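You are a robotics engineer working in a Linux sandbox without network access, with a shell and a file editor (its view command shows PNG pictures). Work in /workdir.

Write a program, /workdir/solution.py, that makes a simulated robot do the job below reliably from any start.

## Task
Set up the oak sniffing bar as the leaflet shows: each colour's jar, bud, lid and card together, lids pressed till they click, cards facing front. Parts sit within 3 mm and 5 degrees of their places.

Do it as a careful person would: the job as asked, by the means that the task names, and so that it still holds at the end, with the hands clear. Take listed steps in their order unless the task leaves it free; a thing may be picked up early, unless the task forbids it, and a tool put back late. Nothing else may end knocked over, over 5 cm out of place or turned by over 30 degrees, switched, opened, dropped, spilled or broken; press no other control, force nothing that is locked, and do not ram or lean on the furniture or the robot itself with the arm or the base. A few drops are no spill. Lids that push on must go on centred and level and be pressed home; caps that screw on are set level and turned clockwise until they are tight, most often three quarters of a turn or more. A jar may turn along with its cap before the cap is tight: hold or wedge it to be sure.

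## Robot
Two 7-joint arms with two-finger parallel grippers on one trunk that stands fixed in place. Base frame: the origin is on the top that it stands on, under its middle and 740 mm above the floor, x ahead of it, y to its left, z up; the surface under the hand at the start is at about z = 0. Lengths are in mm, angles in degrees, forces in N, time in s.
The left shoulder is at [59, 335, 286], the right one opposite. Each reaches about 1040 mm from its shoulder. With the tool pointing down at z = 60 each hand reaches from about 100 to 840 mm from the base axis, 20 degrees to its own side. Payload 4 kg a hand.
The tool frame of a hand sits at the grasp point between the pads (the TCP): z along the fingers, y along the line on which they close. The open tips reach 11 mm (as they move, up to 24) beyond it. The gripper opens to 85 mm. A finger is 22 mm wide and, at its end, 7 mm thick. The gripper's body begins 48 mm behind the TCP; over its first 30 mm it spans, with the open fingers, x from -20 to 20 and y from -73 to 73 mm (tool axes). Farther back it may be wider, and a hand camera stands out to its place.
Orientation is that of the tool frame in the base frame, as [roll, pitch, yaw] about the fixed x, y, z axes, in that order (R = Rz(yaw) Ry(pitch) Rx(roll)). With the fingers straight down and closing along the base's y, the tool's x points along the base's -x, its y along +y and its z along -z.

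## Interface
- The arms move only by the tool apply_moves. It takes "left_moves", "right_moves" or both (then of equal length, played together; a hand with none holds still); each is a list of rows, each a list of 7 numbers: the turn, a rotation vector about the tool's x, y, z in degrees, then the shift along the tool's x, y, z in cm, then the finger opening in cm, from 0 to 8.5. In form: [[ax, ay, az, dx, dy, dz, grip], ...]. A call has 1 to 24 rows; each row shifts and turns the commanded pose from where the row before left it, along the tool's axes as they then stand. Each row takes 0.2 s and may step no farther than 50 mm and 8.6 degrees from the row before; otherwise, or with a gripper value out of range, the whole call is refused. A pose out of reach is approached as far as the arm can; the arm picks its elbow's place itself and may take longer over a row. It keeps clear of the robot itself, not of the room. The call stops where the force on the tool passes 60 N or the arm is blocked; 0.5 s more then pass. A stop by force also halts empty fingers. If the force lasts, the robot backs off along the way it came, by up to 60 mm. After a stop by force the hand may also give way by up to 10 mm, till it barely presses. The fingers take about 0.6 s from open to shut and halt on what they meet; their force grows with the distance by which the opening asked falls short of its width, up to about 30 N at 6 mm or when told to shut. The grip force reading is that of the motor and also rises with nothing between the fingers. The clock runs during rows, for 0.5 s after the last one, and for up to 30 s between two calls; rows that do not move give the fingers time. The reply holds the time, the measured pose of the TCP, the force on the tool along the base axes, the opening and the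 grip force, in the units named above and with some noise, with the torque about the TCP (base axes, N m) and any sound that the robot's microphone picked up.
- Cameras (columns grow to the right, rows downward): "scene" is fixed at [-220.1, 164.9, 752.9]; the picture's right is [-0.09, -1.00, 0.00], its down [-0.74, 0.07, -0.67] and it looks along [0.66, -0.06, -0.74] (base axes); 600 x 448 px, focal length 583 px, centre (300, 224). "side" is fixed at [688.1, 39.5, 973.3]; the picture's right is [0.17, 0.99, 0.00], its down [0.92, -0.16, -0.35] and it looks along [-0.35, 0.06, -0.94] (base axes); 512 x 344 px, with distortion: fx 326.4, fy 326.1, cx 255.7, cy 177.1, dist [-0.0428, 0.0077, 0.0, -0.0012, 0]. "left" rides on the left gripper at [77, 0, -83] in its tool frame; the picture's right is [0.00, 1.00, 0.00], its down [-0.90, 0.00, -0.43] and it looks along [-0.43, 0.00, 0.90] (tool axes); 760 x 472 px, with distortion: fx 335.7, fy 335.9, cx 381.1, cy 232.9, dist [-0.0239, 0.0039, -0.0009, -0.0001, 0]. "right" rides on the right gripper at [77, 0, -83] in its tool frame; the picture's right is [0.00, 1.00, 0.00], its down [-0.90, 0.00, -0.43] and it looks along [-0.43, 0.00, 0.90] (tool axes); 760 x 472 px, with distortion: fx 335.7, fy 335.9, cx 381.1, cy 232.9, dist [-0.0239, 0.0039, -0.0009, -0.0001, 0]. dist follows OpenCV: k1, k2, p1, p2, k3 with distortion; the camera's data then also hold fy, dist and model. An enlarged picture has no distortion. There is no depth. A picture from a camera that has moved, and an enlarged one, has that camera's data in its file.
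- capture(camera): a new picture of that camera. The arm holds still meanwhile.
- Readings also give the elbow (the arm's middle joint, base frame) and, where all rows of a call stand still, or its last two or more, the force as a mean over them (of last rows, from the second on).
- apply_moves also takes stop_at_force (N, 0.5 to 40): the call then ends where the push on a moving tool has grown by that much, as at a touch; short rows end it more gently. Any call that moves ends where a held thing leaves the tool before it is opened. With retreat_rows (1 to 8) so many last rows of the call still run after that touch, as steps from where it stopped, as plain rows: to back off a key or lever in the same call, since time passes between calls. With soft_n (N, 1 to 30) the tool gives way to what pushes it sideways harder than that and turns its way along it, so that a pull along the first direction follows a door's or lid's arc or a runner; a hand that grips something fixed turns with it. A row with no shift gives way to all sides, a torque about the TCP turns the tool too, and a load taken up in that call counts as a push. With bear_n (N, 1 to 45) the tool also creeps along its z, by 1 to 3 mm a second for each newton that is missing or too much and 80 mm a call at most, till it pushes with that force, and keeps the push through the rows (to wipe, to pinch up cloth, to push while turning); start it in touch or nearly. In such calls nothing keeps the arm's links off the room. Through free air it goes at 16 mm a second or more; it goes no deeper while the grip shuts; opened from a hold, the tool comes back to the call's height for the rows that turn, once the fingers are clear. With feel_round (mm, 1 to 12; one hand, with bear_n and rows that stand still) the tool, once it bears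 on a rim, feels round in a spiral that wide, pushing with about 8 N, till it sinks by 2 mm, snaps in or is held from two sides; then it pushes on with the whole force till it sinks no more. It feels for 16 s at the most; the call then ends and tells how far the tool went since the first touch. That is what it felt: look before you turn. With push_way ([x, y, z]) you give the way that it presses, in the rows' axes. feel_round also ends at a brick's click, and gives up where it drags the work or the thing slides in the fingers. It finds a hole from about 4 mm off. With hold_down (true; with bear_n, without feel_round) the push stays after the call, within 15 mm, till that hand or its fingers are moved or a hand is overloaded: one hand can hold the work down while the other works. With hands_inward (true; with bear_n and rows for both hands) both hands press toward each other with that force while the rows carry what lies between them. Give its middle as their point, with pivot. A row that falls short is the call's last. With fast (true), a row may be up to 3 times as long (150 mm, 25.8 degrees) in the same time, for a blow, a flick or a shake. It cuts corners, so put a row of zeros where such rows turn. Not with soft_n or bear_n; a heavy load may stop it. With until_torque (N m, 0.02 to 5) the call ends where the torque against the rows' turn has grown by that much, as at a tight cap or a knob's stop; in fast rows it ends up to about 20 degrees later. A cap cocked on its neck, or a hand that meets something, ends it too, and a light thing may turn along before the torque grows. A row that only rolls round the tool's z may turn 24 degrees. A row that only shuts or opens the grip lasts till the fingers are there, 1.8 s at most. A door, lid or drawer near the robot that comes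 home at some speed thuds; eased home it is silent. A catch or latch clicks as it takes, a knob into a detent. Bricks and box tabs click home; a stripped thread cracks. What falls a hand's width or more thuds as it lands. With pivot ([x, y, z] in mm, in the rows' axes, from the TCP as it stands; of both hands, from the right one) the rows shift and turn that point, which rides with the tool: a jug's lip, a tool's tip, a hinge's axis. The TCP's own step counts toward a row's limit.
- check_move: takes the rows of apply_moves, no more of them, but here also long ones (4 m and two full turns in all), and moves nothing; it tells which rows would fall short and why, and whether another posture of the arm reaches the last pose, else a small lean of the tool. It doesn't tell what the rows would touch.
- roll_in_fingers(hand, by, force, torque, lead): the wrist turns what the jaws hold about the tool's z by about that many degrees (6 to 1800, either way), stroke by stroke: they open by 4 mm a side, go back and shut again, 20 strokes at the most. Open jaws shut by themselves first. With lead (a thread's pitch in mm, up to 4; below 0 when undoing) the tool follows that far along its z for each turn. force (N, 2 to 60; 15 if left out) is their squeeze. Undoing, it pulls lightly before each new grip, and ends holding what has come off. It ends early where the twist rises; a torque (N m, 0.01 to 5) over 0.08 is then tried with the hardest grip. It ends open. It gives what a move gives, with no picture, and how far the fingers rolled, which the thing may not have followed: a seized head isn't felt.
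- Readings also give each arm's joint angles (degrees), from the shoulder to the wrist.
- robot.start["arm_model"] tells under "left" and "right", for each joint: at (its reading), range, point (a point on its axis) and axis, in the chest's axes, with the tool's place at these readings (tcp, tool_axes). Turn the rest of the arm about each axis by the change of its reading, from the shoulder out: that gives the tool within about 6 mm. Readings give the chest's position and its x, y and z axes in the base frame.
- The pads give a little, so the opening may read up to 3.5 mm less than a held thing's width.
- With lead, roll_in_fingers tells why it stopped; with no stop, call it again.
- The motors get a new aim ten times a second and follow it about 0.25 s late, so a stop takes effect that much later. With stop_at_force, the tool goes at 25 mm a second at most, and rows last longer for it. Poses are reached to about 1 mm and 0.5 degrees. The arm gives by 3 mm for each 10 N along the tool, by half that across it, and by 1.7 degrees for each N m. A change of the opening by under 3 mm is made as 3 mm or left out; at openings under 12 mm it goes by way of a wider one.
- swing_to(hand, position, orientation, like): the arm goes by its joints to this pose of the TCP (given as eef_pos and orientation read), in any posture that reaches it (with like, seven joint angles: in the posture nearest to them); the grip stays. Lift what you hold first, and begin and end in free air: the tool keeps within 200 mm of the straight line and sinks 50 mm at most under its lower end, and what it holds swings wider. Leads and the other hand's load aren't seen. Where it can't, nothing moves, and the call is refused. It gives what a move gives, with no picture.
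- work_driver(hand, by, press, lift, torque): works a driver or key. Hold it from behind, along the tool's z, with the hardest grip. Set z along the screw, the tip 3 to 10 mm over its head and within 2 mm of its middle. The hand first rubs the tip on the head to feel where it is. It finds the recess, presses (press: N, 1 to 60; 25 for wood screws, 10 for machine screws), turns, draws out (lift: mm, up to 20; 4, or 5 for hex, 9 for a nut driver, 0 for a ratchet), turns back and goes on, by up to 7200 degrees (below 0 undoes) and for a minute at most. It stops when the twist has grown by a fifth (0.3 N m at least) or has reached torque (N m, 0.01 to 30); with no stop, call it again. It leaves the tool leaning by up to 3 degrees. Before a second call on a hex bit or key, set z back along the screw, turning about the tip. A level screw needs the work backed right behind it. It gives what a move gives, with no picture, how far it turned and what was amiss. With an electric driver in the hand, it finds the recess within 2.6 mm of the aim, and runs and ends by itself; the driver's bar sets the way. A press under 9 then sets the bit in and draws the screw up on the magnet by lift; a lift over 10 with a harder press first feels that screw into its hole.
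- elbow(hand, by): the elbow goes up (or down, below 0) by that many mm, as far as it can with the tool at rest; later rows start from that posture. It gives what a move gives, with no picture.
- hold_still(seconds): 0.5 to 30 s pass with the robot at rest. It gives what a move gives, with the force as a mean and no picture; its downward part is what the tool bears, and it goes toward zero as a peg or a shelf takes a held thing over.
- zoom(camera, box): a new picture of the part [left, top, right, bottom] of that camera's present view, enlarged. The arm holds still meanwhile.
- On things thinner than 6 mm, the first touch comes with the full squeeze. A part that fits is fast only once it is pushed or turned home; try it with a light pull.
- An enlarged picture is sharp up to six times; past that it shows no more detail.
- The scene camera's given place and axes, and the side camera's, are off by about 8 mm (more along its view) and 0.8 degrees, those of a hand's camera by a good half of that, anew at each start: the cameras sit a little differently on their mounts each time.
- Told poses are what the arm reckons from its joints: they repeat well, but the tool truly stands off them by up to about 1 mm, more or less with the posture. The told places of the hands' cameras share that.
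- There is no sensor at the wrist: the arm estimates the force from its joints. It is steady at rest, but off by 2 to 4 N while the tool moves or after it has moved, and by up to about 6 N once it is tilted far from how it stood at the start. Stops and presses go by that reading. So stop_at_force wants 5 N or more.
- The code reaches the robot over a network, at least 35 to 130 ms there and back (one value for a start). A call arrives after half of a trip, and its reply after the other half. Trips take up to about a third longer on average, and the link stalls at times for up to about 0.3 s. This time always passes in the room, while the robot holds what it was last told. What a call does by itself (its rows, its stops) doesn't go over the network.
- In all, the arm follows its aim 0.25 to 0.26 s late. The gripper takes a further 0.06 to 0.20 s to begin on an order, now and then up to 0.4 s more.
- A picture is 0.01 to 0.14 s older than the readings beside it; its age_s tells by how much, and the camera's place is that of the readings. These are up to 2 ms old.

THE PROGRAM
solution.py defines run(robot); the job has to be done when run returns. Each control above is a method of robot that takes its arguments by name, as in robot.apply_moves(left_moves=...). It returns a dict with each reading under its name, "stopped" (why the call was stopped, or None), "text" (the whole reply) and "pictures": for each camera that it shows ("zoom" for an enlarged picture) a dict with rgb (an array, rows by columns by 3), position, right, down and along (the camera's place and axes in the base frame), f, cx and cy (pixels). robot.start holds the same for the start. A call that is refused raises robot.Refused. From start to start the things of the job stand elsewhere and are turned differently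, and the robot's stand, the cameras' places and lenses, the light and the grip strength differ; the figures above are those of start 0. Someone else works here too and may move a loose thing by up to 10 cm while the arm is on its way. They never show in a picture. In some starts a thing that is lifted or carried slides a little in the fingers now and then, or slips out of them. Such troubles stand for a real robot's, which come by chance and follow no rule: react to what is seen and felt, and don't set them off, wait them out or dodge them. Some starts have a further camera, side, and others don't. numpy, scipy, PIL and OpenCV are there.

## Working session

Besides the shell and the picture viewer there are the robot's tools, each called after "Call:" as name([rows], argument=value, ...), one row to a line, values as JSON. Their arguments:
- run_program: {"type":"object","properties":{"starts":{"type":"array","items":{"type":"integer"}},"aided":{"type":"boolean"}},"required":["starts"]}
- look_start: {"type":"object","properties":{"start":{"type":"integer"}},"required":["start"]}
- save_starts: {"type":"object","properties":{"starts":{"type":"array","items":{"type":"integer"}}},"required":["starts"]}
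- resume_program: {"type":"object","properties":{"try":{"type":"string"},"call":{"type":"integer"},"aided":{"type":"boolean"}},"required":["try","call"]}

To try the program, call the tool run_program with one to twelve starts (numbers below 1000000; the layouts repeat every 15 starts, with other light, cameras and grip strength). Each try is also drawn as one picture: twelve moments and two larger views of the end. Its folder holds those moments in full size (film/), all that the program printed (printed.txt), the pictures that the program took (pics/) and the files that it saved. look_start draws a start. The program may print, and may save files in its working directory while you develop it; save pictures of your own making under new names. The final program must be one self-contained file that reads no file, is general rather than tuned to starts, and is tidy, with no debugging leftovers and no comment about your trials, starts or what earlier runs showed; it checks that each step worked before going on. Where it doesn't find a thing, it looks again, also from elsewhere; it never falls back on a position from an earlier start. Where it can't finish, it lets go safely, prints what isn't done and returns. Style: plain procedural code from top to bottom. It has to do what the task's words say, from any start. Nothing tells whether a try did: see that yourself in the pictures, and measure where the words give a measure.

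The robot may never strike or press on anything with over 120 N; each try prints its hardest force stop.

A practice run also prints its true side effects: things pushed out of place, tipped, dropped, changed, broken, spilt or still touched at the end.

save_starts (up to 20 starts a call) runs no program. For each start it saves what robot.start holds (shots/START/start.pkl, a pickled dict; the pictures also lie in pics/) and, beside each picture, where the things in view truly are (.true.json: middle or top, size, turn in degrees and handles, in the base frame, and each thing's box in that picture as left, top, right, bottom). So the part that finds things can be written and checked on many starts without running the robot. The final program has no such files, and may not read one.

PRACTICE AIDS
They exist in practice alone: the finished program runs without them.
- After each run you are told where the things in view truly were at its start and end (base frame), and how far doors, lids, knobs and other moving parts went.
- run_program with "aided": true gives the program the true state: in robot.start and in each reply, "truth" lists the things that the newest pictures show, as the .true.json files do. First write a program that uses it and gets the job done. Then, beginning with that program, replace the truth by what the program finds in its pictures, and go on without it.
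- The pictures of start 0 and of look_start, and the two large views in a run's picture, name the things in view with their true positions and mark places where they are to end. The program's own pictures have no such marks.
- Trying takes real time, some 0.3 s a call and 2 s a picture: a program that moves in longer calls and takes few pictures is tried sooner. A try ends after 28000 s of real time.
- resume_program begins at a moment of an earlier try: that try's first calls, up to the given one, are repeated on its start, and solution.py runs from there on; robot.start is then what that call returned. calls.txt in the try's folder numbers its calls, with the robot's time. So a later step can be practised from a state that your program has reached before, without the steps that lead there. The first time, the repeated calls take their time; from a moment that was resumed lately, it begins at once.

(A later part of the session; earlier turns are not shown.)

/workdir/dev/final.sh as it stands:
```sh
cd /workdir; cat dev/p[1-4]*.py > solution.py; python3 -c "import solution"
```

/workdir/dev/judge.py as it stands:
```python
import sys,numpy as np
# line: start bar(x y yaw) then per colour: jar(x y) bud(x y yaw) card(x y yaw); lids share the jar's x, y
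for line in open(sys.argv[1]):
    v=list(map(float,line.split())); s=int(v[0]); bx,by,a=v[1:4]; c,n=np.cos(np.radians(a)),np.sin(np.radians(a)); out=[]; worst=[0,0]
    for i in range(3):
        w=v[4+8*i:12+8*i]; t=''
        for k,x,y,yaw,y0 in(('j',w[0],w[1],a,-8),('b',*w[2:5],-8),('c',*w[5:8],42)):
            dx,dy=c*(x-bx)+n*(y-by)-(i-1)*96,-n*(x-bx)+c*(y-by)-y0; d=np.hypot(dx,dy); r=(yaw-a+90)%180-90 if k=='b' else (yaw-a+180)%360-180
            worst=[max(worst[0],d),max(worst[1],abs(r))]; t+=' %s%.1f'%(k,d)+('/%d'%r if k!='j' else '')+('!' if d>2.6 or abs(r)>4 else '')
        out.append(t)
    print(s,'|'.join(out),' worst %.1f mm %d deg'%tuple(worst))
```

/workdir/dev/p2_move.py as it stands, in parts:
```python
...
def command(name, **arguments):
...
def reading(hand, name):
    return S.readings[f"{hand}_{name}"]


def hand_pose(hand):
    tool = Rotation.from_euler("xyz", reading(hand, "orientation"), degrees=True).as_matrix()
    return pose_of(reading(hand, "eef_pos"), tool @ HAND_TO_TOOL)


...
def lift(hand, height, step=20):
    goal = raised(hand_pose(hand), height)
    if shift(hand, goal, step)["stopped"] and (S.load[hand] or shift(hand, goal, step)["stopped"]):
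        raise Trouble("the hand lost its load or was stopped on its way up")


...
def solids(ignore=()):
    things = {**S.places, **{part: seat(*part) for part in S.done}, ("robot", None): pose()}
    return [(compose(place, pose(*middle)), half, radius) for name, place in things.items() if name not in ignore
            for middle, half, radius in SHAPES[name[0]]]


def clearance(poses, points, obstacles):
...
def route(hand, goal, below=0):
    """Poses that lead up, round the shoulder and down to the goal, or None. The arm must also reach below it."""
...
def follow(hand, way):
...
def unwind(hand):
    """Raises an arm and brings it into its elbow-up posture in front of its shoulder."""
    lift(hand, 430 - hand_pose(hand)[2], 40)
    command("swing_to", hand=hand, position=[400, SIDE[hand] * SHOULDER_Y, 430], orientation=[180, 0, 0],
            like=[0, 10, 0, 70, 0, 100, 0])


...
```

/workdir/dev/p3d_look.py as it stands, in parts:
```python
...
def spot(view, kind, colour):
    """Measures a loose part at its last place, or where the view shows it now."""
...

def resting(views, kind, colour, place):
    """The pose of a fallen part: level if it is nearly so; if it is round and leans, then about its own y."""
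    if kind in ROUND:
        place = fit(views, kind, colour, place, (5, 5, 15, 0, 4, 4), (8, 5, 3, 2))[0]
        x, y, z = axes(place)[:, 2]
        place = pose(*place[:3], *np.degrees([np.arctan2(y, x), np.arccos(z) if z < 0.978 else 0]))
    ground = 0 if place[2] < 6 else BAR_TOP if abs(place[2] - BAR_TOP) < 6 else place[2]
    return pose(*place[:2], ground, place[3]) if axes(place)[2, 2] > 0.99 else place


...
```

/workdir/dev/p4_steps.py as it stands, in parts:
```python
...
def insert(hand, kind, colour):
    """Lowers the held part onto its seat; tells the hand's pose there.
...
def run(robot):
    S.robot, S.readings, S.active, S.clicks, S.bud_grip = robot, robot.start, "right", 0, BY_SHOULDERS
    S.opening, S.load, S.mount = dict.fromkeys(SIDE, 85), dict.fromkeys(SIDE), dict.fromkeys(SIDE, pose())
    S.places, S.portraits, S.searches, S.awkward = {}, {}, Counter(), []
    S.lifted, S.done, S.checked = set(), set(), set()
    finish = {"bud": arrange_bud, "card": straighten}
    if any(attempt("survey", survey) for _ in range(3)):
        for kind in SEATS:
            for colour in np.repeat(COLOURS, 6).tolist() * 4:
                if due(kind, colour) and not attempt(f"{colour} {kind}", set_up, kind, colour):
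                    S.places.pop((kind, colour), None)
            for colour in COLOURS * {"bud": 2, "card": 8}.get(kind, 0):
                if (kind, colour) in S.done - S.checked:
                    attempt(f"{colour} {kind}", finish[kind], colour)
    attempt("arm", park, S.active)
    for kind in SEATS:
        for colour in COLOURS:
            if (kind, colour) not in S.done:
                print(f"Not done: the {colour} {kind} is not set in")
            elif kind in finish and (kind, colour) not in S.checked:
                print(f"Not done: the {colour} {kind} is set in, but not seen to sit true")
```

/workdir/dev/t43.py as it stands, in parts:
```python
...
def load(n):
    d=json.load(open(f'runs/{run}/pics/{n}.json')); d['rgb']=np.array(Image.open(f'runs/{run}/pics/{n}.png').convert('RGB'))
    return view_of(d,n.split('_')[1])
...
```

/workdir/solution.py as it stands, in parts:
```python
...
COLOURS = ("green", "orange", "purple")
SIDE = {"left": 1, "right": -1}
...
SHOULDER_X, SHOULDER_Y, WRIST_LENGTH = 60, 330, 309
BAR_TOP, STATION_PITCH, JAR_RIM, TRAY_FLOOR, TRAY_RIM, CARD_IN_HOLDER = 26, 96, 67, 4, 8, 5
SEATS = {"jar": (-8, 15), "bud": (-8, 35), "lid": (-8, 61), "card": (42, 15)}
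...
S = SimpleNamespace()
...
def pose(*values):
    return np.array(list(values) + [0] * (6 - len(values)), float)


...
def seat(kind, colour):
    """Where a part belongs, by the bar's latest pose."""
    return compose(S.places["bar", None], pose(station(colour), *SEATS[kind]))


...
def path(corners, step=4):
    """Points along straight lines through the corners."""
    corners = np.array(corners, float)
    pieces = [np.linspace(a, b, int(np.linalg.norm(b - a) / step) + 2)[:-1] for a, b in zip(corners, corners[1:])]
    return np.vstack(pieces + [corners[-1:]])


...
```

```bash
cd /workdir && python3 - <<'E'
def sub(f,a,b):
    t=open(f).read(); assert t.count(a)==1,(f,a,t.count(a)); open(f,'w').write(t.replace(a,b))
sub('dev/p2_move.py','''    """Raises an arm and brings it into its elbow-up posture in front of its shoulder."""
    lift(hand, 430 - hand_pose(hand)[2], 40)
    command("swing_to", hand=hand, position=[400, SIDE[hand] * SHOULDER_Y, 430], orientation=[180, 0, 0],
            like=[0, 10, 0, 70, 0, 100, 0])
''','''    """Raises an arm and brings it into its elbow-up posture in front of its shoulder, if need be bit by bit."""
    position, posture = [400, SIDE[hand] * SHOULDER_Y, 430], [0, 10, 0, 70, 0, 100, 0]
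    lift(hand, position[2] - hand_pose(hand)[2], 40)
    try:
        command("swing_to", hand=hand, position=position, orientation=[180, 0, 0], like=posture)
    except Trouble:
        if way := route(hand, pose(*position, 180)):
            follow(hand, way)
        for step in np.linspace(reading(hand, "joint angles"), posture, 6)[1:].tolist():
            command("swing_to", hand=hand, position=position, orientation=[180, 0, 0], like=step)
''')
sub('dev/p3d_look.py','''def resting(views''','''def ground_under(place):
    """The height of what lies under a place: the floor of a well, the top of the bar or the holder, or the table."""
    if min(np.hypot(*(place - seat("jar", colour))[:2]) for colour in COLOURS) < 8:
        return SEATS["jar"][1]
    return 0 if clearance([pose(*place[:2])], [(0, 0, BAR_TOP - 4)], solids()) else BAR_TOP


def resting(views''')
sub('dev/p3d_look.py','''    ground = 0 if place[2] < 6''','''    if kind == "jar" and (place[4] == 0 or clearance([pose(*place[:2])], [(0, 0, 5)], solids()) > 30):
        return pose(*place[:2], ground_under(place))
    ground = 0 if place[2] < 6''')
sub('dev/p4_steps.py','np.repeat(COLOURS, 6).tolist() * 4','np.repeat(COLOURS, 6).tolist() * 2')
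E
sh dev/final.sh && awk 'length>120' solution.py | wc -l && cp solution.py dev/sol_128.py && cat > dev/t44.py <<'E'
import sys; sys.path.insert(0,'dev')
from t43 import *
S.places['bar',None]=pose(302,-53,0,-64); S.done={('jar','green')}
close=[load(n+'_right') for n in '200 205 208'.split()]
p=S.places['jar','orange']=resting(close,'jar','orange',pose(135.4,128,17)); print(p,spot(load('244_right'),'jar','orange')); del S.places['jar','orange']
print(ground_under(pose(295,-56)),ground_under(pose(320,-100)),ground_under(pose(100,100)))
E
python3 dev/t44.py
```

```text
0
[137.6  133.08   0.     0.     0.     0.  ] [134.86 126.07   0.     0.     0.     0.  ]
15 26 0
```

Call:
run_program(starts=[168,172,174,175])

```text
start 168: the program ran to its end; ended at 849 s after 605 calls; force stops 0; side effects: none; picture: runs/128_start168/film.png
truly, at the start (base frame, mm): oak jar bar middle [302.0, -53.0, 14.0], turned -64.0 degrees; green sniffing jar middle [-6.0, 116.0, 26.0], turned -29.0 degrees; green bud middle [336.0, -415.0, 14.0], turned 14.0 degrees; green name card middle [528.0, -175.0, 63.0], turned -9.0 degrees; orange sniffing jar middle [136.0, 130.0, 26.0], turned -39.0 degrees; orange bud middle [297.0, -327.0, 14.0], turned 28.0 degrees; orange name card middle [534.0, -138.0, 63.0], turned -9.0 degrees; purple sniffing jar middle [93.0, -53.0, 26.0], turned -45.0 degrees; purple bud middle [316.0, -371.0, 14.0], turned 42.0 degrees; purple name card middle [522.0, -213.0, 63.0], turned -9.0 degrees; green lens lid middle [297.0, 169.0, 8.0], turned -51.0 degrees; orange lens lid middle [53.0, 188.0, 8.0], turned -53.0 degrees; purple lens lid middle [150.0, 260.0, 8.0], turned -56.0 degrees; leaflet middle [509.0, 195.0, 133.0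], turned -49.0 degrees; card holder middle [528.0, -177.0, 13.0], turned -9.0 degrees; sample tray middle [316.0, -371.0, 4.0], turned -66.0 degrees
truly, at the end (base frame, mm): oak jar bar middle [302.0, -53.0, 14.0], turned -64.0 degrees; green sniffing jar middle [251.0, 29.0, 41.0], turned -124.0 degrees; green bud middle [251.0, 29.0, 45.0], turned -63.0 degrees; green name card middle [298.0, 53.0, 73.0], turned -64.0 degrees; orange sniffing jar middle [296.0, -57.0, 41.0], turned -86.0 degrees; orange bud middle [295.0, -57.0, 45.0], turned -63.0 degrees; orange name card middle [341.0, -35.0, 73.0], turned -64.0 degrees; purple sniffing jar middle [337.0, -143.0, 41.0], turned 162.0 degrees; purple bud middle [338.0, -144.0, 45.0], turned -64.0 degrees; purple name card middle [384.0, -120.0, 73.0], turned -63.0 degrees; green lens lid middle [251.0, 29.0, 69.0], turned 171.0 degrees; orange lens lid middle [296.0, -57.0, 69.0], turned -102.0 degrees; purple lens lid middle [337.0, -143.0, 69.0], turned -90.0 degrees

start 172: the program ran to its end; ended at 1184 s after 948 calls; force stops 0; side effects: none; picture: runs/128_start172/film.png
truly, at the start (base frame, mm): oak jar bar middle [442.0, 55.0, 14.0], turned -76.0 degrees; green sniffing jar middle [206.0, 356.0, 26.0], turned -114.0 degrees; green bud middle [259.0, -323.0, 14.0], turned -6.0 degrees; green name card middle [500.0, -216.0, 63.0], turned -76.0 degrees; orange sniffing jar middle [403.0, 293.0, 26.0], turned -96.0 degrees; orange bud middle [252.0, -228.0, 14.0], turned 8.0 degrees; orange name card middle [537.0, -207.0, 63.0], turned -76.0 degrees; purple sniffing jar middle [292.0, 244.0, 26.0], turned -84.0 degrees; purple bud middle [255.0, -275.0, 14.0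], turned 22.0 degrees; purple name card middle [463.0, -225.0, 63.0], turned -76.0 degrees; green lens lid middle [491.0, 287.0, 8.0], turned -85.0 degrees; orange lens lid middle [348.0, 370.0, 8.0], turned -76.0 degrees; purple lens lid middle [552.0, 377.0, 8.0], turned -113.0 degrees; card holder middle [499.0, -216.0, 13.0], turned -76.0 degrees; leaflet middle [695.0, 92.0, 133.0], turned -87.0 degrees; sample tray middle [255.0, -276.0, 4.0], turned -86.0 degrees
truly, at the end (base frame, mm): oak jar bar middle [442.0, 55.0, 14.0], turned -76.0 degrees; green sniffing jar middle [411.0, 146.0, 41.0], turned 168.0 degrees; green bud middle [411.0, 147.0, 45.0], turned -79.0 degrees; green name card middle [461.0, 159.0, 73.0], turned -76.0 degrees; orange sniffing jar middle [435.0, 53.0, 41.0], turned 54.0 degrees; orange bud middle [434.0, 54.0, 45.0], turned -78.0 degrees; orange name card middle [484.0, 66.0, 73.0], turned -76.0 degrees; purple sniffing jar middle [458.0, -40.0, 41.0], turned 171.0 degrees; purple bud middle [458.0, -40.0, 45.0], turned -76.0 degrees; purple name card middle [507.0, -28.0, 73.0], turned -76.0 degrees; green lens lid middle [411.0, 146.0, 69.0], turned -102.0 degrees; orange lens lid middle [435.0, 53.0, 69.0], turned -77.0 degrees; purple lens lid middle [458.0, -40.0, 69.0], turned -159.0 degrees; stock carton middle [400.0, -670.0, 45.0], turned -93.0 degrees
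Trouble with the green jar: it is not seen in its seat
Trouble with the green card: it has slipped out of the fingers

start 174: the program ran to its end; ended at 887 s after 643 calls; force stops 0; side effects: none; picture: runs/128_start174/film.png
truly, at the start (base frame, mm): oak jar bar middle [360.0, -47.0, 14.0], turned -48.0 degrees; green sniffing jar middle [54.0, 110.0, 26.0], turned -51.0 degrees; green bud middle [476.0, -345.0, 14.0], turned 47.0 degrees; green name card middle [560.0, -210.0, 63.0], turned -51.0 degrees; orange sniffing jar middle [179.0, 91.0, 26.0], turned -41.0 degrees; orange bud middle [395.0, -293.0, 14.0], turned 61.0 degrees; orange name card middle [589.0, -186.0, 63.0], turned -51.0 degrees; purple sniffing jar middle [134.0, -54.0, 26.0], turned -52.0 degrees; purple bud middle [436.0, -319.0, 14.0], turned 75.0 degrees; purple name card middle [530.0, -234.0, 63.0], turned -51.0 degrees; green lens lid middle [247.0, 203.0, 8.0], turned -49.0 degrees; orange lens lid middle [123.0, 156.0, 8.0], turned -65.0 degrees; purple lens lid middle [191.0, 319.0, 8.0], turned -23.0 degrees; leaflet middle [550.0, 138.0, 133.0], turned -49.0 degrees; card holder middle [559.0, -211.0, 13.0], turned -51.0 degrees; sample tray middle [435.0, -319.0, 4.0], turned -33.0 degrees
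truly, at the end (base frame, mm): oak jar bar middle [360.0, -47.0, 14.0], turned -48.0 degrees; green sniffing jar middle [290.0, 19.0, 41.0], turned -96.0 degrees; green bud middle [289.0, 18.0, 45.0], turned -48.0 degrees; green name card middle [327.0, 53.0, 73.0], turned -48.0 degrees; orange sniffing jar middle [354.0, -52.0, 41.0], turned -58.0 degrees; orange bud middle [354.0, -52.0, 45.0], turned -47.0 degrees; orange name card middle [392.0, -18.0, 73.0], turned -48.0 degrees; purple sniffing jar middle [419.0, -123.0, 41.0], turned 6.0 degrees; purple bud middle [419.0, -123.0, 45.0], turned -47.0 degrees; purple name card middle [456.0, -89.0, 73.0], turned -48.0 degrees; green lens lid middle [290.0, 19.0, 69.0], turned -82.0 degrees; orange lens lid middle [354.0, -52.0, 69.0], turned -112.0 degrees; purple lens lid middle [419.0, -123.0, 69.0], turned 4.0 degrees

start 175: the program ran to its end; ended at 809 s after 584 calls; force stops 0; side effects: none; picture: runs/128_start175/film.png
truly, at the start (base frame, mm): oak jar bar middle [359.0, -45.0, 14.0], turned -31.0 degrees; green sniffing jar middle [-19.0, 131.0, 26.0], turned -64.0 degrees; green bud middle [320.0, -353.0, 14.0], turned 28.0 degrees; green name card middle [573.0, -264.0, 63.0], turned -50.0 degrees; orange sniffing jar middle [157.0, 79.0, 26.0], turned -41.0 degrees; orange bud middle [260.0, -278.0, 14.0], turned 42.0 degrees; orange name card middle [602.0, -239.0, 63.0], turned -50.0 degrees; purple sniffing jar middle [121.0, -120.0, 26.0], turned -25.0 degrees; purple bud middle [290.0, -316.0, 14.0], turned 56.0 degrees; purple name card middle [544.0, -288.0, 63.0], turned -50.0 degrees; green lens lid middle [225.0, 128.0, 8.0], turned -56.0 degrees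; orange lens lid middle [69.0, 187.0, 8.0], turned -73.0 degrees; purple lens lid middle [311.0, 246.0, 8.0], turned -66.0 degrees; leaflet middle [555.0, 82.0, 133.0], turned -45.0 degrees; card holder middle [572.0, -264.0, 13.0], turned -50.0 degrees; sample tray middle [290.0, -316.0, 4.0], turned -52.0 degrees
truly, at the end (base frame, mm): oak jar bar middle [359.0, -45.0, 14.0], turned -31.0 degrees; green sniffing jar middle [273.0, -3.0, 41.0], turned -139.0 degrees; green bud middle [273.0, -3.0, 45.0], turned -30.0 degrees; green name card middle [298.0, 41.0, 73.0], turned -31.0 degrees; orange sniffing jar middle [355.0, -53.0, 41.0], turned -74.0 degrees; orange bud middle [354.0, -53.0, 45.0], turned -29.0 degrees; orange name card middle [381.0, -8.0, 73.0], turned -31.0 degrees; purple sniffing jar middle [438.0, -101.0, 41.0], turned 62.0 degrees; purple bud middle [438.0, -102.0, 45.0], turned -31.0 degrees; purple name card middle [464.0, -57.0, 73.0], turned -31.0 degrees; green lens lid middle [273.0, -3.0, 69.0], turned -86.0 degrees; orange lens lid middle [355.0, -53.0, 69.0], turned -103.0 degrees; purple lens lid middle [438.0, -101.0, 69.0], turned -66.0 degrees
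```

Call:
run_program(starts=[176,177,178,179,180,181,182,183])

```text
start 176: the program ran to its end; ended at 862 s after 673 calls; force stops 0; side effects: none; picture: runs/129_start176/film.png
truly, at the start (base frame, mm): oak jar bar middle [350.0, -74.0, 14.0], turned -51.0 degrees; green sniffing jar middle [78.0, 55.0, 26.0], turned -20.0 degrees; green bud middle [479.0, -392.0, 14.0], turned 8.0 degrees; green name card middle [539.0, -210.0, 63.0], turned -46.0 degrees; orange sniffing jar middle [199.0, 56.0, 26.0], turned -47.0 degrees; orange bud middle [449.0, -300.0, 14.0], turned 22.0 degrees; orange name card middle [566.0, -183.0, 63.0], turned -46.0 degrees; purple sniffing jar middle [107.0, -86.0, 26.0], turned -36.0 degrees; purple bud middle [464.0, -346.0, 14.0], turned 36.0 degrees; purple name card middle [511.0, -237.0, 63.0], turned -46.0 degrees; green lens lid middle [295.0, 169.0, 8.0], turned -64.0 degrees; orange lens lid middle [126.0, 166.0, 8.0], turned -46.0 degrees; purple lens lid middle [201.0, 246.0, 8.0], turned -23.0 degrees; leaflet middle [576.0, 22.0, 133.0], turned -38.0 degrees; card holder middle [538.0, -211.0, 13.0], turned -46.0 degrees; sample tray middle [463.0, -346.0, 4.0], turned -72.0 degrees
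truly, at the end (base frame, mm): oak jar bar middle [350.0, -74.0, 14.0], turned -51.0 degrees; green sniffing jar middle [283.0, -4.0, 41.0], turned 3.0 degrees; green bud middle [282.0, -3.0, 45.0], turned -52.0 degrees; green name card middle [324.0, 28.0, 73.0], turned -51.0 degrees; orange sniffing jar middle [343.0, -78.0, 41.0], turned -98.0 degrees; orange bud middle [342.0, -79.0, 45.0], turned -50.0 degrees; orange name card middle [383.0, -46.0, 73.0], turned -51.0 degrees; purple sniffing jar middle [404.0, -154.0, 41.0], turned -116.0 degrees; purple bud middle [405.0, -154.0, 45.0], turned -52.0 degrees; purple name card middle [442.0, -122.0, 73.0], turned -52.0 degrees; green lens lid middle [283.0, -4.0, 69.0], turned -115.0 degrees; orange lens lid middle [343.0, -78.0, 69.0], turned -97.0 degrees; purple lens lid middle [404.0, -154.0, 69.0], turned -74.0 degrees
Trouble with the orange bud: it slips out of the fingers

start 177: the program ran to its end; ended at 902 s after 670 calls; force stops 0; side effects: none; picture: runs/129_start177/film.png
truly, at the start (base frame, mm): oak jar bar middle [361.0, -114.0, 14.0], turned -36.0 degrees; green sniffing jar middle [79.0, -85.0, 26.0], turned -8.0 degrees; green bud middle [543.0, -400.0, 14.0], turned 29.0 degrees; green name card middle [594.0, -282.0, 63.0], turned -48.0 degrees; orange sniffing jar middle [185.0, 56.0, 26.0], turned -37.0 degrees; orange bud middle [483.0, -325.0, 14.0], turned 43.0 degrees; orange name card middle [623.0, -257.0, 63.0], turned -48.0 degrees; purple sniffing jar middle [154.0, -33.0, 26.0], turned -39.0 degrees; purple bud middle [513.0, -362.0, 14.0], turned 57.0 degrees; purple name card middle [566.0, -307.0, 63.0], turned -48.0 degrees; green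 lens lid middle [265.0, 129.0, 8.0], turned -40.0 degrees; orange lens lid middle [66.0, 112.0, 8.0], turned -43.0 degrees; purple lens lid middle [134.0, 160.0, 8.0], turned -63.0 degrees; leaflet middle [588.0, 43.0, 133.0], turned -55.0 degrees; sample tray middle [513.0, -363.0, 4.0], turned -51.0 degrees; card holder middle [594.0, -283.0, 13.0], turned -48.0 degrees
truly, at the end (base frame, mm): oak jar bar middle [361.0, -114.0, 14.0], turned -36.0 degrees; green sniffing jar middle [279.0, -62.0, 41.0], turned 77.0 degrees; green bud middle [279.0, -62.0, 45.0], turned -35.0 degrees; green name card middle [309.0, -22.0, 73.0], turned -36.0 degrees; orange sniffing jar middle [356.0, -120.0, 41.0], turned -73.0 degrees; orange bud middle [357.0, -120.0, 45.0], turned -35.0 degrees; orange name card middle [386.0, -78.0, 73.0], turned -36.0 degrees; purple sniffing jar middle [434.0, -177.0, 41.0], turned -17.0 degrees; purple bud middle [435.0, -177.0, 45.0], turned -36.0 degrees; purple name card middle [463.0, -136.0, 73.0], turned -36.0 degrees; green lens lid middle [279.0, -62.0, 69.0], turned -30.0 degrees; orange lens lid middle [356.0, -120.0, 69.0], turned -79.0 degrees; purple lens lid middle [434.0, -177.0, 69.0], turned -99.0 degrees
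Trouble with the purple bud: it slips out of the fingers

start 178: the program ran to its end; ended at 1162 s after 868 calls; force stops 0; side effects: none; picture: runs/129_start178/film.png
truly, at the start (base frame, mm): oak jar bar middle [296.0, -48.0, 14.0], turned -46.0 degrees; green sniffing jar middle [-10.0, 119.0, 26.0], turned -48.0 degrees; green bud middle [370.0, -366.0, 14.0], turned 49.0 degrees; green name card middle [643.0, -150.0, 63.0], turned -77.0 degrees; orange sniffing jar middle [154.0, 133.0, 26.0], turned -36.0 degrees; orange bud middle [288.0, -317.0, 14.0], turned 63.0 degrees; orange name card middle [680.0, -141.0, 63.0], turned -77.0 degrees; purple sniffing jar middle [120.0, -36.0, 26.0], turned -35.0 degrees; purple bud middle [329.0, -341.0, 14.0], turned 77.0 degrees; purple name card middle [606.0, -158.0, 63.0], turned -77.0 degrees; green lens lid middle [261.0, 213.0, 8.0], turned -49.0 degrees; orange lens lid middle [73.0, 225.0, 8.0], turned -50.0 degrees; purple lens lid middle [173.0, 267.0, 8.0], turned -31.0 degrees; leaflet middle [462.0, 225.0, 133.0], turned -47.0 degrees; sample tray middle [329.0, -341.0, 4.0], turned -31.0 degrees; card holder middle [642.0, -150.0, 13.0], turned -77.0 degrees
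truly, at the end (base frame, mm): oak jar bar middle [296.0, -48.0, 14.0], turned -46.0 degrees; green sniffing jar middle [224.0, 17.0, 41.0], turned -35.0 degrees; green bud middle [223.0, 16.0, 45.0], turned -48.0 degrees; green name card middle [261.0, 51.0, 73.0], turned -46.0 degrees; orange sniffing jar middle [291.0, -53.0, 41.0], turned -156.0 degrees; orange bud middle [290.0, -54.0, 45.0], turned -45.0 degrees; orange name card middle [326.0, -17.0, 73.0], turned -46.0 degrees; purple sniffing jar middle [357.0, -123.0, 41.0], turned -7.0 degrees; purple bud middle [356.0, -123.0, 45.0], turned -48.0 degrees; purple name card middle [393.0, -88.0, 73.0], turned -46.0 degrees; green lens lid middle [224.0, 17.0, 69.0], turned -81.0 degrees; orange lens lid middle [291.0, -53.0, 69.0], turned -67.0 degrees; purple lens lid middle [357.0, -123.0, 69.0], turned 53.0 degrees
Trouble with the green bud: it slips out of the fingers
Trouble with the purple lid: the fingers met something
Trouble with the purple lid: stopped in row 10 (right hand): the held thing left the tool; the commanded pose is now the measured one
Trouble with the purple lid: the arm fell short of its goal

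start 179: the program ran to its end; ended at 865 s after 670 calls; force stops 0; side effects: none; picture: runs/129_start179/film.png
truly, at the start (base frame, mm): oak jar bar middle [371.0, -55.0, 14.0], turned -30.0 degrees; green sniffing jar middle [71.0, -68.0, 26.0], turned -7.0 degrees; green bud middle [440.0, -396.0, 14.0], turned 36.0 degrees; green name card middle [592.0, -254.0, 63.0], turned -31.0 degrees; orange sniffing jar middle [188.0, 78.0, 26.0], turned -66.0 degrees; orange bud middle [372.0, -329.0, 14.0], turned 50.0 degrees; orange name card middle [611.0, -222.0, 63.0], turned -31.0 degrees; purple sniffing jar middle [126.0, -13.0, 26.0], turned -45.0 degrees; purple bud middle [406.0, -363.0, 14.0], turned 64.0 degrees; purple name card middle [572.0, -287.0, 63.0], turned -31.0 degrees; green lens lid middle [273.0, 157.0, 8.0], turned -43.0 degrees; orange lens lid middle [60.0, 125.0, 8.0], turned -74.0 degrees; purple lens lid middle [155.0, 179.0, 8.0], turned -69.0 degrees; leaflet middle [567.0, 105.0, 133.0], turned -40.0 degrees; sample tray middle [406.0, -363.0, 4.0], turned -44.0 degrees; card holder middle [591.0, -255.0, 13.0], turned -31.0 degrees
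truly, at the end (base frame, mm): oak jar bar middle [371.0, -55.0, 14.0], turned -30.0 degrees; green sniffing jar middle [283.0, -13.0, 41.0], turned -68.0 degrees; green bud middle [284.0, -13.0, 45.0], turned -31.0 degrees; green name card middle [309.0, 31.0, 73.0], turned -30.0 degrees; orange sniffing jar middle [367.0, -62.0, 41.0], turned -35.0 degrees; orange bud middle [367.0, -64.0, 45.0], turned -29.0 degrees; orange name card middle [393.0, -18.0, 73.0], turned -31.0 degrees; purple sniffing jar middle [450.0, -110.0, 41.0], turned -2.0 degrees; purple bud middle [450.0, -111.0, 45.0], turned -30.0 degrees; purple name card middle [475.0, -66.0, 73.0], turned -30.0 degrees; green lens lid middle [283.0, -13.0, 69.0], turned -58.0 degrees; orange lens lid middle [367.0, -62.0, 69.0], turned -59.0 degrees; purple lens lid middle [450.0, -110.0, 69.0], turned -84.0 degrees

start 180: the program ran to its end; ended at 902 s after 700 calls; force stops 0; side effects: none; picture: runs/129_start180/film.png
truly, at the start (base frame, mm): oak jar bar middle [427.0, 78.0, 14.0], turned -153.0 degrees; green sniffing jar middle [426.0, 439.0, 26.0], turned -171.0 degrees; green bud middle [125.0, 28.0, 14.0], turned -36.0 degrees; green name card middle [247.0, -126.0, 63.0], turned -124.0 degrees; orange sniffing jar middle [540.0, 270.0, 26.0], turned -126.0 degrees; orange bud middle [167.0, 114.0, 14.0], turned -22.0 degrees; orange name card middle [279.0, -147.0, 63.0], turned -124.0 degrees; purple sniffing jar middle [398.0, 336.0, 26.0], turned -161.0 degrees; purple bud middle [146.0, 71.0, 14.0], turned -8.0 degrees; purple name card middle [216.0, -105.0, 63.0], turned -124.0 degrees; green lens lid middle [660.0, 173.0, 8.0], turned -133.0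 degrees; orange lens lid middle [514.0, 365.0, 8.0], turned -129.0 degrees; purple lens lid middle [743.0, 212.0, 8.0], turned -165.0 degrees; leaflet middle [572.0, -139.0, 133.0], turned -139.0 degrees; card holder middle [246.0, -125.0, 13.0], turned -124.0 degrees; sample tray middle [146.0, 71.0, 4.0], turned -116.0 degrees
truly, at the end (base frame, mm): oak jar bar middle [427.0, 78.0, 14.0], turned -153.0 degrees; green sniffing jar middle [510.0, 128.0, 41.0], turned 127.0 degrees; green bud middle [509.0, 128.0, 45.0], turned -153.0 degrees; green name card middle [531.0, 85.0, 73.0], turned -153.0 degrees; orange sniffing jar middle [423.0, 85.0, 41.0], turned 36.0 degrees; orange bud middle [424.0, 85.0, 45.0], turned -153.0 degrees; orange name card middle [446.0, 39.0, 73.0], turned -154.0 degrees; purple sniffing jar middle [339.0, 41.0, 41.0], turned 16.0 degrees; purple bud middle [338.0, 41.0, 45.0], turned -154.0 degrees; purple name card middle [360.0, -4.0, 73.0], turned -153.0 degrees; green lens lid middle [510.0, 128.0, 69.0], turned -151.0 degrees; orange lens lid middle [423.0, 85.0, 69.0], turned -117.0 degrees; purple lens lid middle [339.0, 41.0, 69.0], turned 178.0 degrees

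start 181: the program ran to its end; ended at 986 s after 686 calls; force stops 0; side effects: none; picture: runs/129_start181/film.png
truly, at the start (base frame, mm): oak jar bar middle [340.0, -18.0, 14.0], turned -20.0 degrees; green sniffing jar middle [48.0, 102.0, 26.0], turned -55.0 degrees; green bud middle [416.0, -390.0, 14.0], turned 56.0 degrees; green name card middle [544.0, -236.0, 63.0], turned -75.0 degrees; orange sniffing jar middle [146.0, 86.0, 26.0], turned -26.0 degrees; orange bud middle [328.0, -351.0, 14.0], turned 70.0 degrees; orange name card middle [580.0, -227.0, 63.0], turned -75.0 degrees; purple sniffing jar middle [130.0, -114.0, 26.0], turned -61.0 degrees; purple bud middle [372.0, -371.0, 14.0], turned 84.0 degrees; purple name card middle [507.0, -246.0, 63.0], turned -75.0 degrees; green lens lid middle [205.0, 165.0, 8.0], turned -62.0 degrees; orange lens lid middle [112.0, 182.0, 8.0], turned -45.0 degrees; purple lens lid middle [184.0, 311.0, 8.0], turned -40.0 degrees; leaflet middle [510.0, 179.0, 133.0], turned -50.0 degrees; card holder middle [542.0, -237.0, 13.0], turned -75.0 degrees; sample tray middle [372.0, -371.0, 4.0], turned -24.0 degrees
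truly, at the end (base frame, mm): oak jar bar middle [340.0, -18.0, 14.0], turned -20.0 degrees; green sniffing jar middle [247.0, 7.0, 41.0], turned -89.0 degrees; green bud middle [247.0, 7.0, 45.0], turned -20.0 degrees; green name card middle [264.0, 55.0, 73.0], turned -19.0 degrees; orange sniffing jar middle [338.0, -25.0, 41.0], turned -93.0 degrees; orange bud middle [338.0, -26.0, 45.0], turned -20.0 degrees; orange name card middle [355.0, 21.0, 73.0], turned -20.0 degrees; purple sniffing jar middle [429.0, -58.0, 41.0], turned -22.0 degrees; purple bud middle [428.0, -57.0, 45.0], turned -19.0 degrees; purple name card middle [445.0, -9.0, 73.0], turned -20.0 degrees; green lens lid middle [247.0, 7.0, 69.0], turned -81.0 degrees; orange lens lid middle [338.0, -25.0, 69.0], turned -49.0 degrees; purple lens lid middle [429.0, -58.0, 69.0], turned -42.0 degrees
Trouble with the purple bud: it slips out of the fingers
Trouble with the purple lid: the fingers met something

start 182: the program ran to its end; ended at 863 s after 639 calls; force stops 0; side effects: none; picture: runs/129_start182/film.png
truly, at the start (base frame, mm): oak jar bar middle [354.0, -40.0, 14.0], turned -24.0 degrees; green sniffing jar middle [17.0, 147.0, 26.0], turned -73.0 degrees; green bud middle [490.0, -410.0, 14.0], turned -3.0 degrees; green name card middle [572.0, -171.0, 63.0], turned -51.0 degrees; orange sniffing jar middle [135.0, 88.0, 26.0], turned -44.0 degrees; orange bud middle [477.0, -315.0, 14.0], turned 11.0 degrees; orange name card middle [601.0, -147.0, 63.0], turned -51.0 degrees; purple sniffing jar middle [86.0, -65.0, 26.0], turned -77.0 degrees; purple bud middle [483.0, -362.0, 14.0], turned 25.0 degrees; purple name card middle [542.0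, -195.0, 63.0], turned -51.0 degrees; green lens lid middle [215.0, 190.0, 8.0], turned -72.0 degrees; orange lens lid middle [93.0, 190.0, 8.0], turned -38.0 degrees; purple lens lid middle [294.0, 261.0, 8.0], turned -67.0 degrees; leaflet middle [554.0, 116.0, 133.0], turned -44.0 degrees; sample tray middle [483.0, -362.0, 4.0], turned -83.0 degrees; card holder middle [571.0, -172.0, 13.0], turned -51.0 degrees
truly, at the end (base frame, mm): oak jar bar middle [354.0, -40.0, 14.0], turned -24.0 degrees; green sniffing jar middle [263.0, -7.0, 41.0], turned -97.0 degrees; green bud middle [262.0, -7.0, 45.0], turned -26.0 degrees; green name card middle [284.0, 39.0, 73.0], turned -24.0 degrees; orange sniffing jar middle [351.0, -47.0, 41.0], turned -39.0 degrees; orange bud middle [351.0, -47.0, 45.0], turned -24.0 degrees; orange name card middle [373.0, -1.0, 73.0], turned -24.0 degrees; purple sniffing jar middle [439.0, -87.0, 41.0], turned 139.0 degrees; purple bud middle [438.0, -88.0, 45.0], turned -24.0 degrees; purple name card middle [459.0, -40.0, 73.0], turned -24.0 degrees; green lens lid middle [263.0, -7.0, 69.0], turned 128.0 degrees; orange lens lid middle [351.0, -47.0, 69.0], turned -47.0 degrees; purple lens lid middle [439.0, -87.0, 69.0], turned -91.0 degrees
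Trouble with the purple bud: it slips out of the fingers

start 183: the program ran to its end; ended at 1004 s after 878 calls; force stops 0; side effects: none; picture: runs/129_start183/film.png
truly, at the start (base frame, mm): oak jar bar middle [302.0, -53.0, 14.0], turned -64.0 degrees; green sniffing jar middle [-6.0, 116.0, 26.0], turned -29.0 degrees; green bud middle [336.0, -415.0, 14.0], turned 14.0 degrees; green name card middle [528.0, -175.0, 63.0], turned -9.0 degrees; orange sniffing jar middle [136.0, 130.0, 26.0], turned -39.0 degrees; orange bud middle [297.0, -327.0, 14.0], turned 28.0 degrees; orange name card middle [534.0, -138.0, 63.0], turned -9.0 degrees; purple sniffing jar middle [93.0, -53.0, 26.0], turned -45.0 degrees; purple bud middle [316.0, -371.0, 14.0], turned 42.0 degrees; purple name card middle [522.0, -213.0, 63.0], turned -9.0 degrees; green lens lid middle [297.0, 169.0, 8.0], turned -51.0 degrees; orange lens lid middle [53.0, 188.0, 8.0], turned -53.0 degrees; purple lens lid middle [150.0, 260.0, 8.0], turned -56.0 degrees; sample tray middle [316.0, -371.0, 4.0], turned -66.0 degrees; card holder middle [528.0, -177.0, 13.0], turned -9.0 degrees; leaflet middle [509.0, 195.0, 133.0], turned -49.0 degrees
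truly, at the end (base frame, mm): oak jar bar middle [302.0, -53.0, 14.0], turned -64.0 degrees; green sniffing jar middle [252.0, 29.0, 41.0], turned -80.0 degrees; green bud middle [251.0, 28.0, 45.0], turned -63.0 degrees; green name card middle [298.0, 52.0, 73.0], turned -64.0 degrees; orange sniffing jar middle [296.0, -57.0, 41.0], turned -86.0 degrees; orange bud middle [296.0, -56.0, 45.0], turned -64.0 degrees; orange name card middle [341.0, -35.0, 73.0], turned -63.0 degrees; purple sniffing jar middle [337.0, -142.0, 41.0], turned -122.0 degrees; purple bud middle [336.0, -141.0, 45.0], turned -65.0 degrees; purple name card middle [384.0, -121.0, 73.0], turned -64.0 degrees; green lens lid middle [252.0, 29.0, 69.0], turned -115.0 degrees; orange lens lid middle [296.0, -57.0, 69.0], turned -42.0 degrees; purple lens lid middle [337.0, -142.0, 69.0], turned -75.0 degrees
Trouble with the orange bud: it slips out of the fingers
```

```bash
cd /workdir && cat > dev/e128.txt <<'E'
168 302 -53 -64 251 29 251 29 -63 298 53 -64 296 -57 295 -57 -63 341 -35 -64 337 -143 338 -144 -64 384 -120 -63
172 442 55 -76 411 146 411 147 -79 461 159 -76 435 53 434 54 -78 484 66 -76 458 -40 458 -40 -76 507 -28 -76
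174 360 -47 -48 290 19 289 18 -48 327 53 -48 354 -52 354 -52 -47 392 -18 -48 419 -123 419 -123 -47 456 -89 -48
175 359 -45 -31 273 -3 273 -3 -30 298 41 -31 355 -53 354 -53 -29 381 -8 -31 438 -101 438 -102 -31 464 -57 -31
176 350 -74 -51 283 -4 282 -3 -52 324 28 -51 343 -78 342 -79 -50 383 -46 -51 404 -154 405 -154 -52 442 -122 -52
177 361 -114 -36 279 -62 279 -62 -35 309 -22 -36 356 -120 357 -120 -35 386 -78 -36 434 -177 435 -177 -36 463 -136 -36
178 296 -48 -46 224 17 223 16 -48 261 51 -46 291 -53 290 -54 -45 326 -17 -46 357 -123 356 -123 -48 393 -88 -46
179 371 -55 -30 283 -13 284 -13 -31 309 31 -30 367 -62 367 -64 -29 393 -18 -31 450 -110 450 -111 -30 475 -66 -30
180 427 78 -153 510 128 509 128 -153 531 85 -153 423 85 424 85 -153 446 39 -154 339 41 338 41 -154 360 -4 -153
181 340 -18 -20 247 7 247 7 -20 264 55 -19 338 -25 338 -26 -20 355 21 -20 429 -58 428 -57 -19 445 -9 -20
182 354 -40 -24 263 -7 262 -7 -26 284 39 -24 351 -47 351 -47 -24 373 -1 -24 439 -87 438 -88 -24 459 -40 -24
183 302 -53 -64 252 29 251 28 -63 298 52 -64 296 -57 296 -56 -64 341 -35 -63 337 -142 336 -141 -65 384 -121 -64
E
python3 dev/judge.py dev/e128.txt; cmp solution.py runs/129_start183/solution.py && echo same; grep -nE "truth|pickle|open\(|start [0-9]" solution.py | grep -v opening | head; wc -l solution.py
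```

```text
168  j1.9 b1.9/1 c1.3/0| j1.3 b0.5/1 c1.3/0| j0.2 b1.6/0 c2.3/1  worst 2.3 mm 1 deg
172  j0.2 b0.8/-3 c1.6/0| j0.8 b1.0/-2 c1.5/0| j0.5 b0.5/0 c1.0/0  worst 1.6 mm 3 deg
174  j0.2 b1.3/0 c0.6/0| j0.4 b0.4/1 c1.2/0| j1.0 b1.0/1 c1.4/0  worst 1.4 mm 1 deg
175  j0.7 b0.7/1 c0.7/0| j1.1 b1.4/2 c1.1/0| j0.9 b1.1/0 c1.8/0  worst 1.8 mm 2 deg
176  j0.6 b2.0/-1 c2.0/0| j1.3 b1.8/1 c1.6/0| j0.4 b0.9/-1 c1.1/-1  worst 2.0 mm 1 deg
177  j2.1 b2.1/1 c1.9/0| j0.6 b0.8/1 c2.0/0| j0.1 b1.0/0 c0.6/0  worst 2.1 mm 1 deg
178  j1.6 b0.7/-2 c1.7/0| j0.9 b0.5/1 c1.8/0| j0.4 b1.0/-2 c0.2/0  worst 1.8 mm 2 deg
179  j1.3 b0.9/-1 c1.6/0| j0.1 b2.1/1 c1.2/-1| j0.2 b1.1/0 c0.6/0  worst 2.1 mm 1 deg
180  j1.3 b0.7/0 c1.0/0| j0.4 b0.6/0 c1.6/-1| j1.3 b0.6/-1 c1.1/0  worst 1.6 mm 1 deg
181  j0.3 b0.3/0 c0.7/1| j0.9 b0.9/0 c0.8/0| j1.6 b1.5/1 c2.4/0  worst 2.4 mm 1 deg
182  j1.3 b1.6/-2 c1.7/0| j0.4 b0.4/0 c2.0/0| j0.8 b1.7/0 c0.7/0  worst 2.0 mm 2 deg
183  j1.1 b2.5/1 c0.5/0| j1.3 b1.3/0 c1.3/1| j0.8 b2.0/-1 c2.2/0  worst 2.5 mm 1 deg
same
1571 solution.py
```

View /workdir/runs/129_start178/film.png

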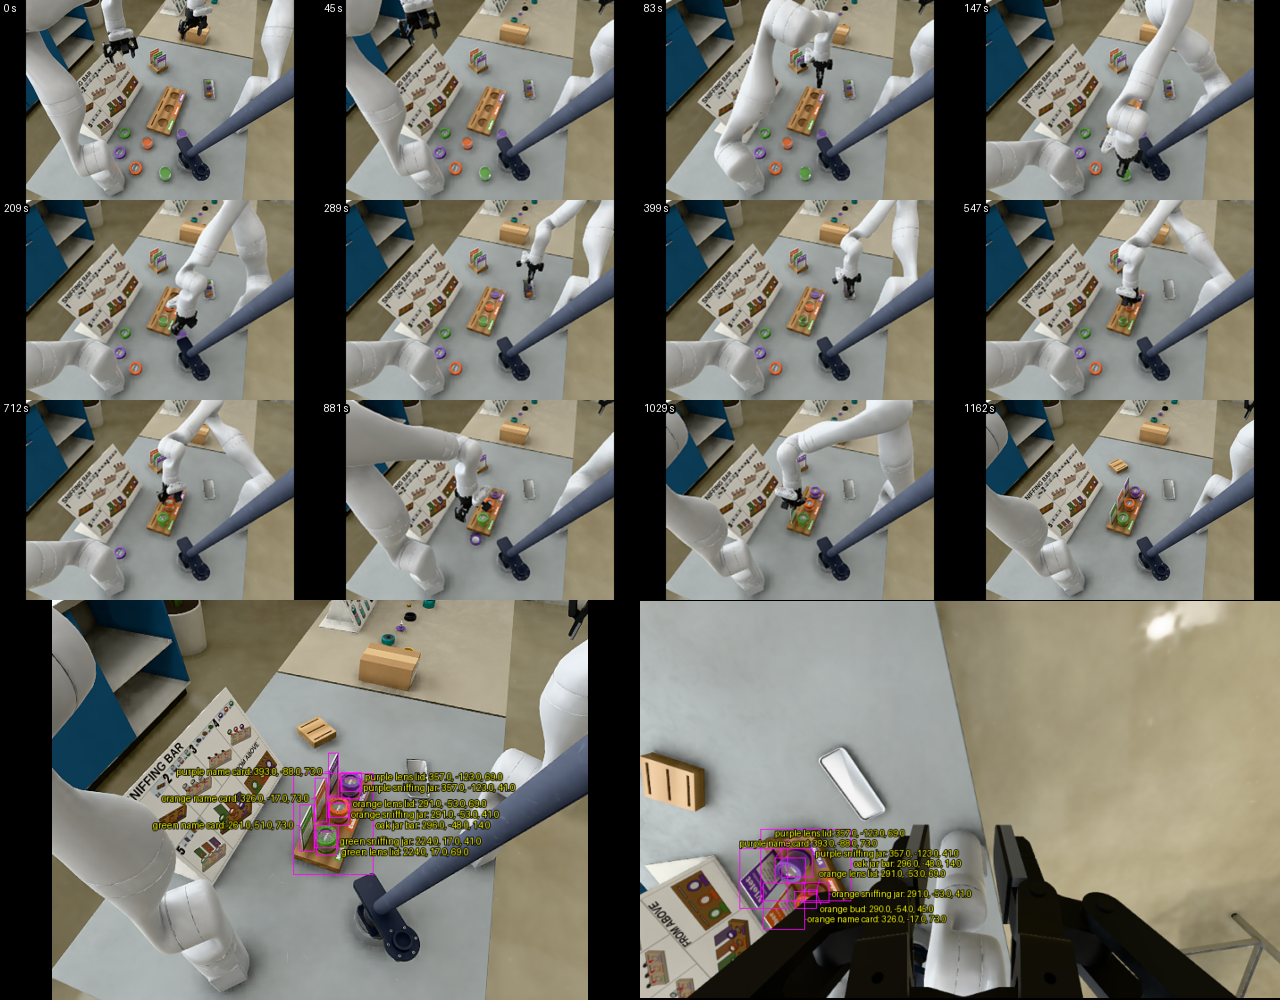

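```bash
cd /workdir; ls; cmp solution.py dev/sol_128.py && echo same; wc -l solution.py; ls dev | tail -40; ls tries 2>/dev/null | tail -20
```

```text
dev
pics
runs
shots
solution.py
start0
same
1571 solution.py
t39.py
t4.py
t40.py
t41.py
t42.py
t43.py
t44.py
t5.py
t6.py
t7.pkl
t7.py
t8.py
t9.py
v159.png
v159b.png
x1.py
x10.py
x11.py
x12.py
x13.py
x14.py
x15.py
x16.py
x17.py
x18.py
x19.py
x2.py
x20.py
x21.py
x22.py
x23.py
x24.py
x3.py
x4.py
x5.py
x6.py
x7.py
x8.py
x9.py
xb.py
```

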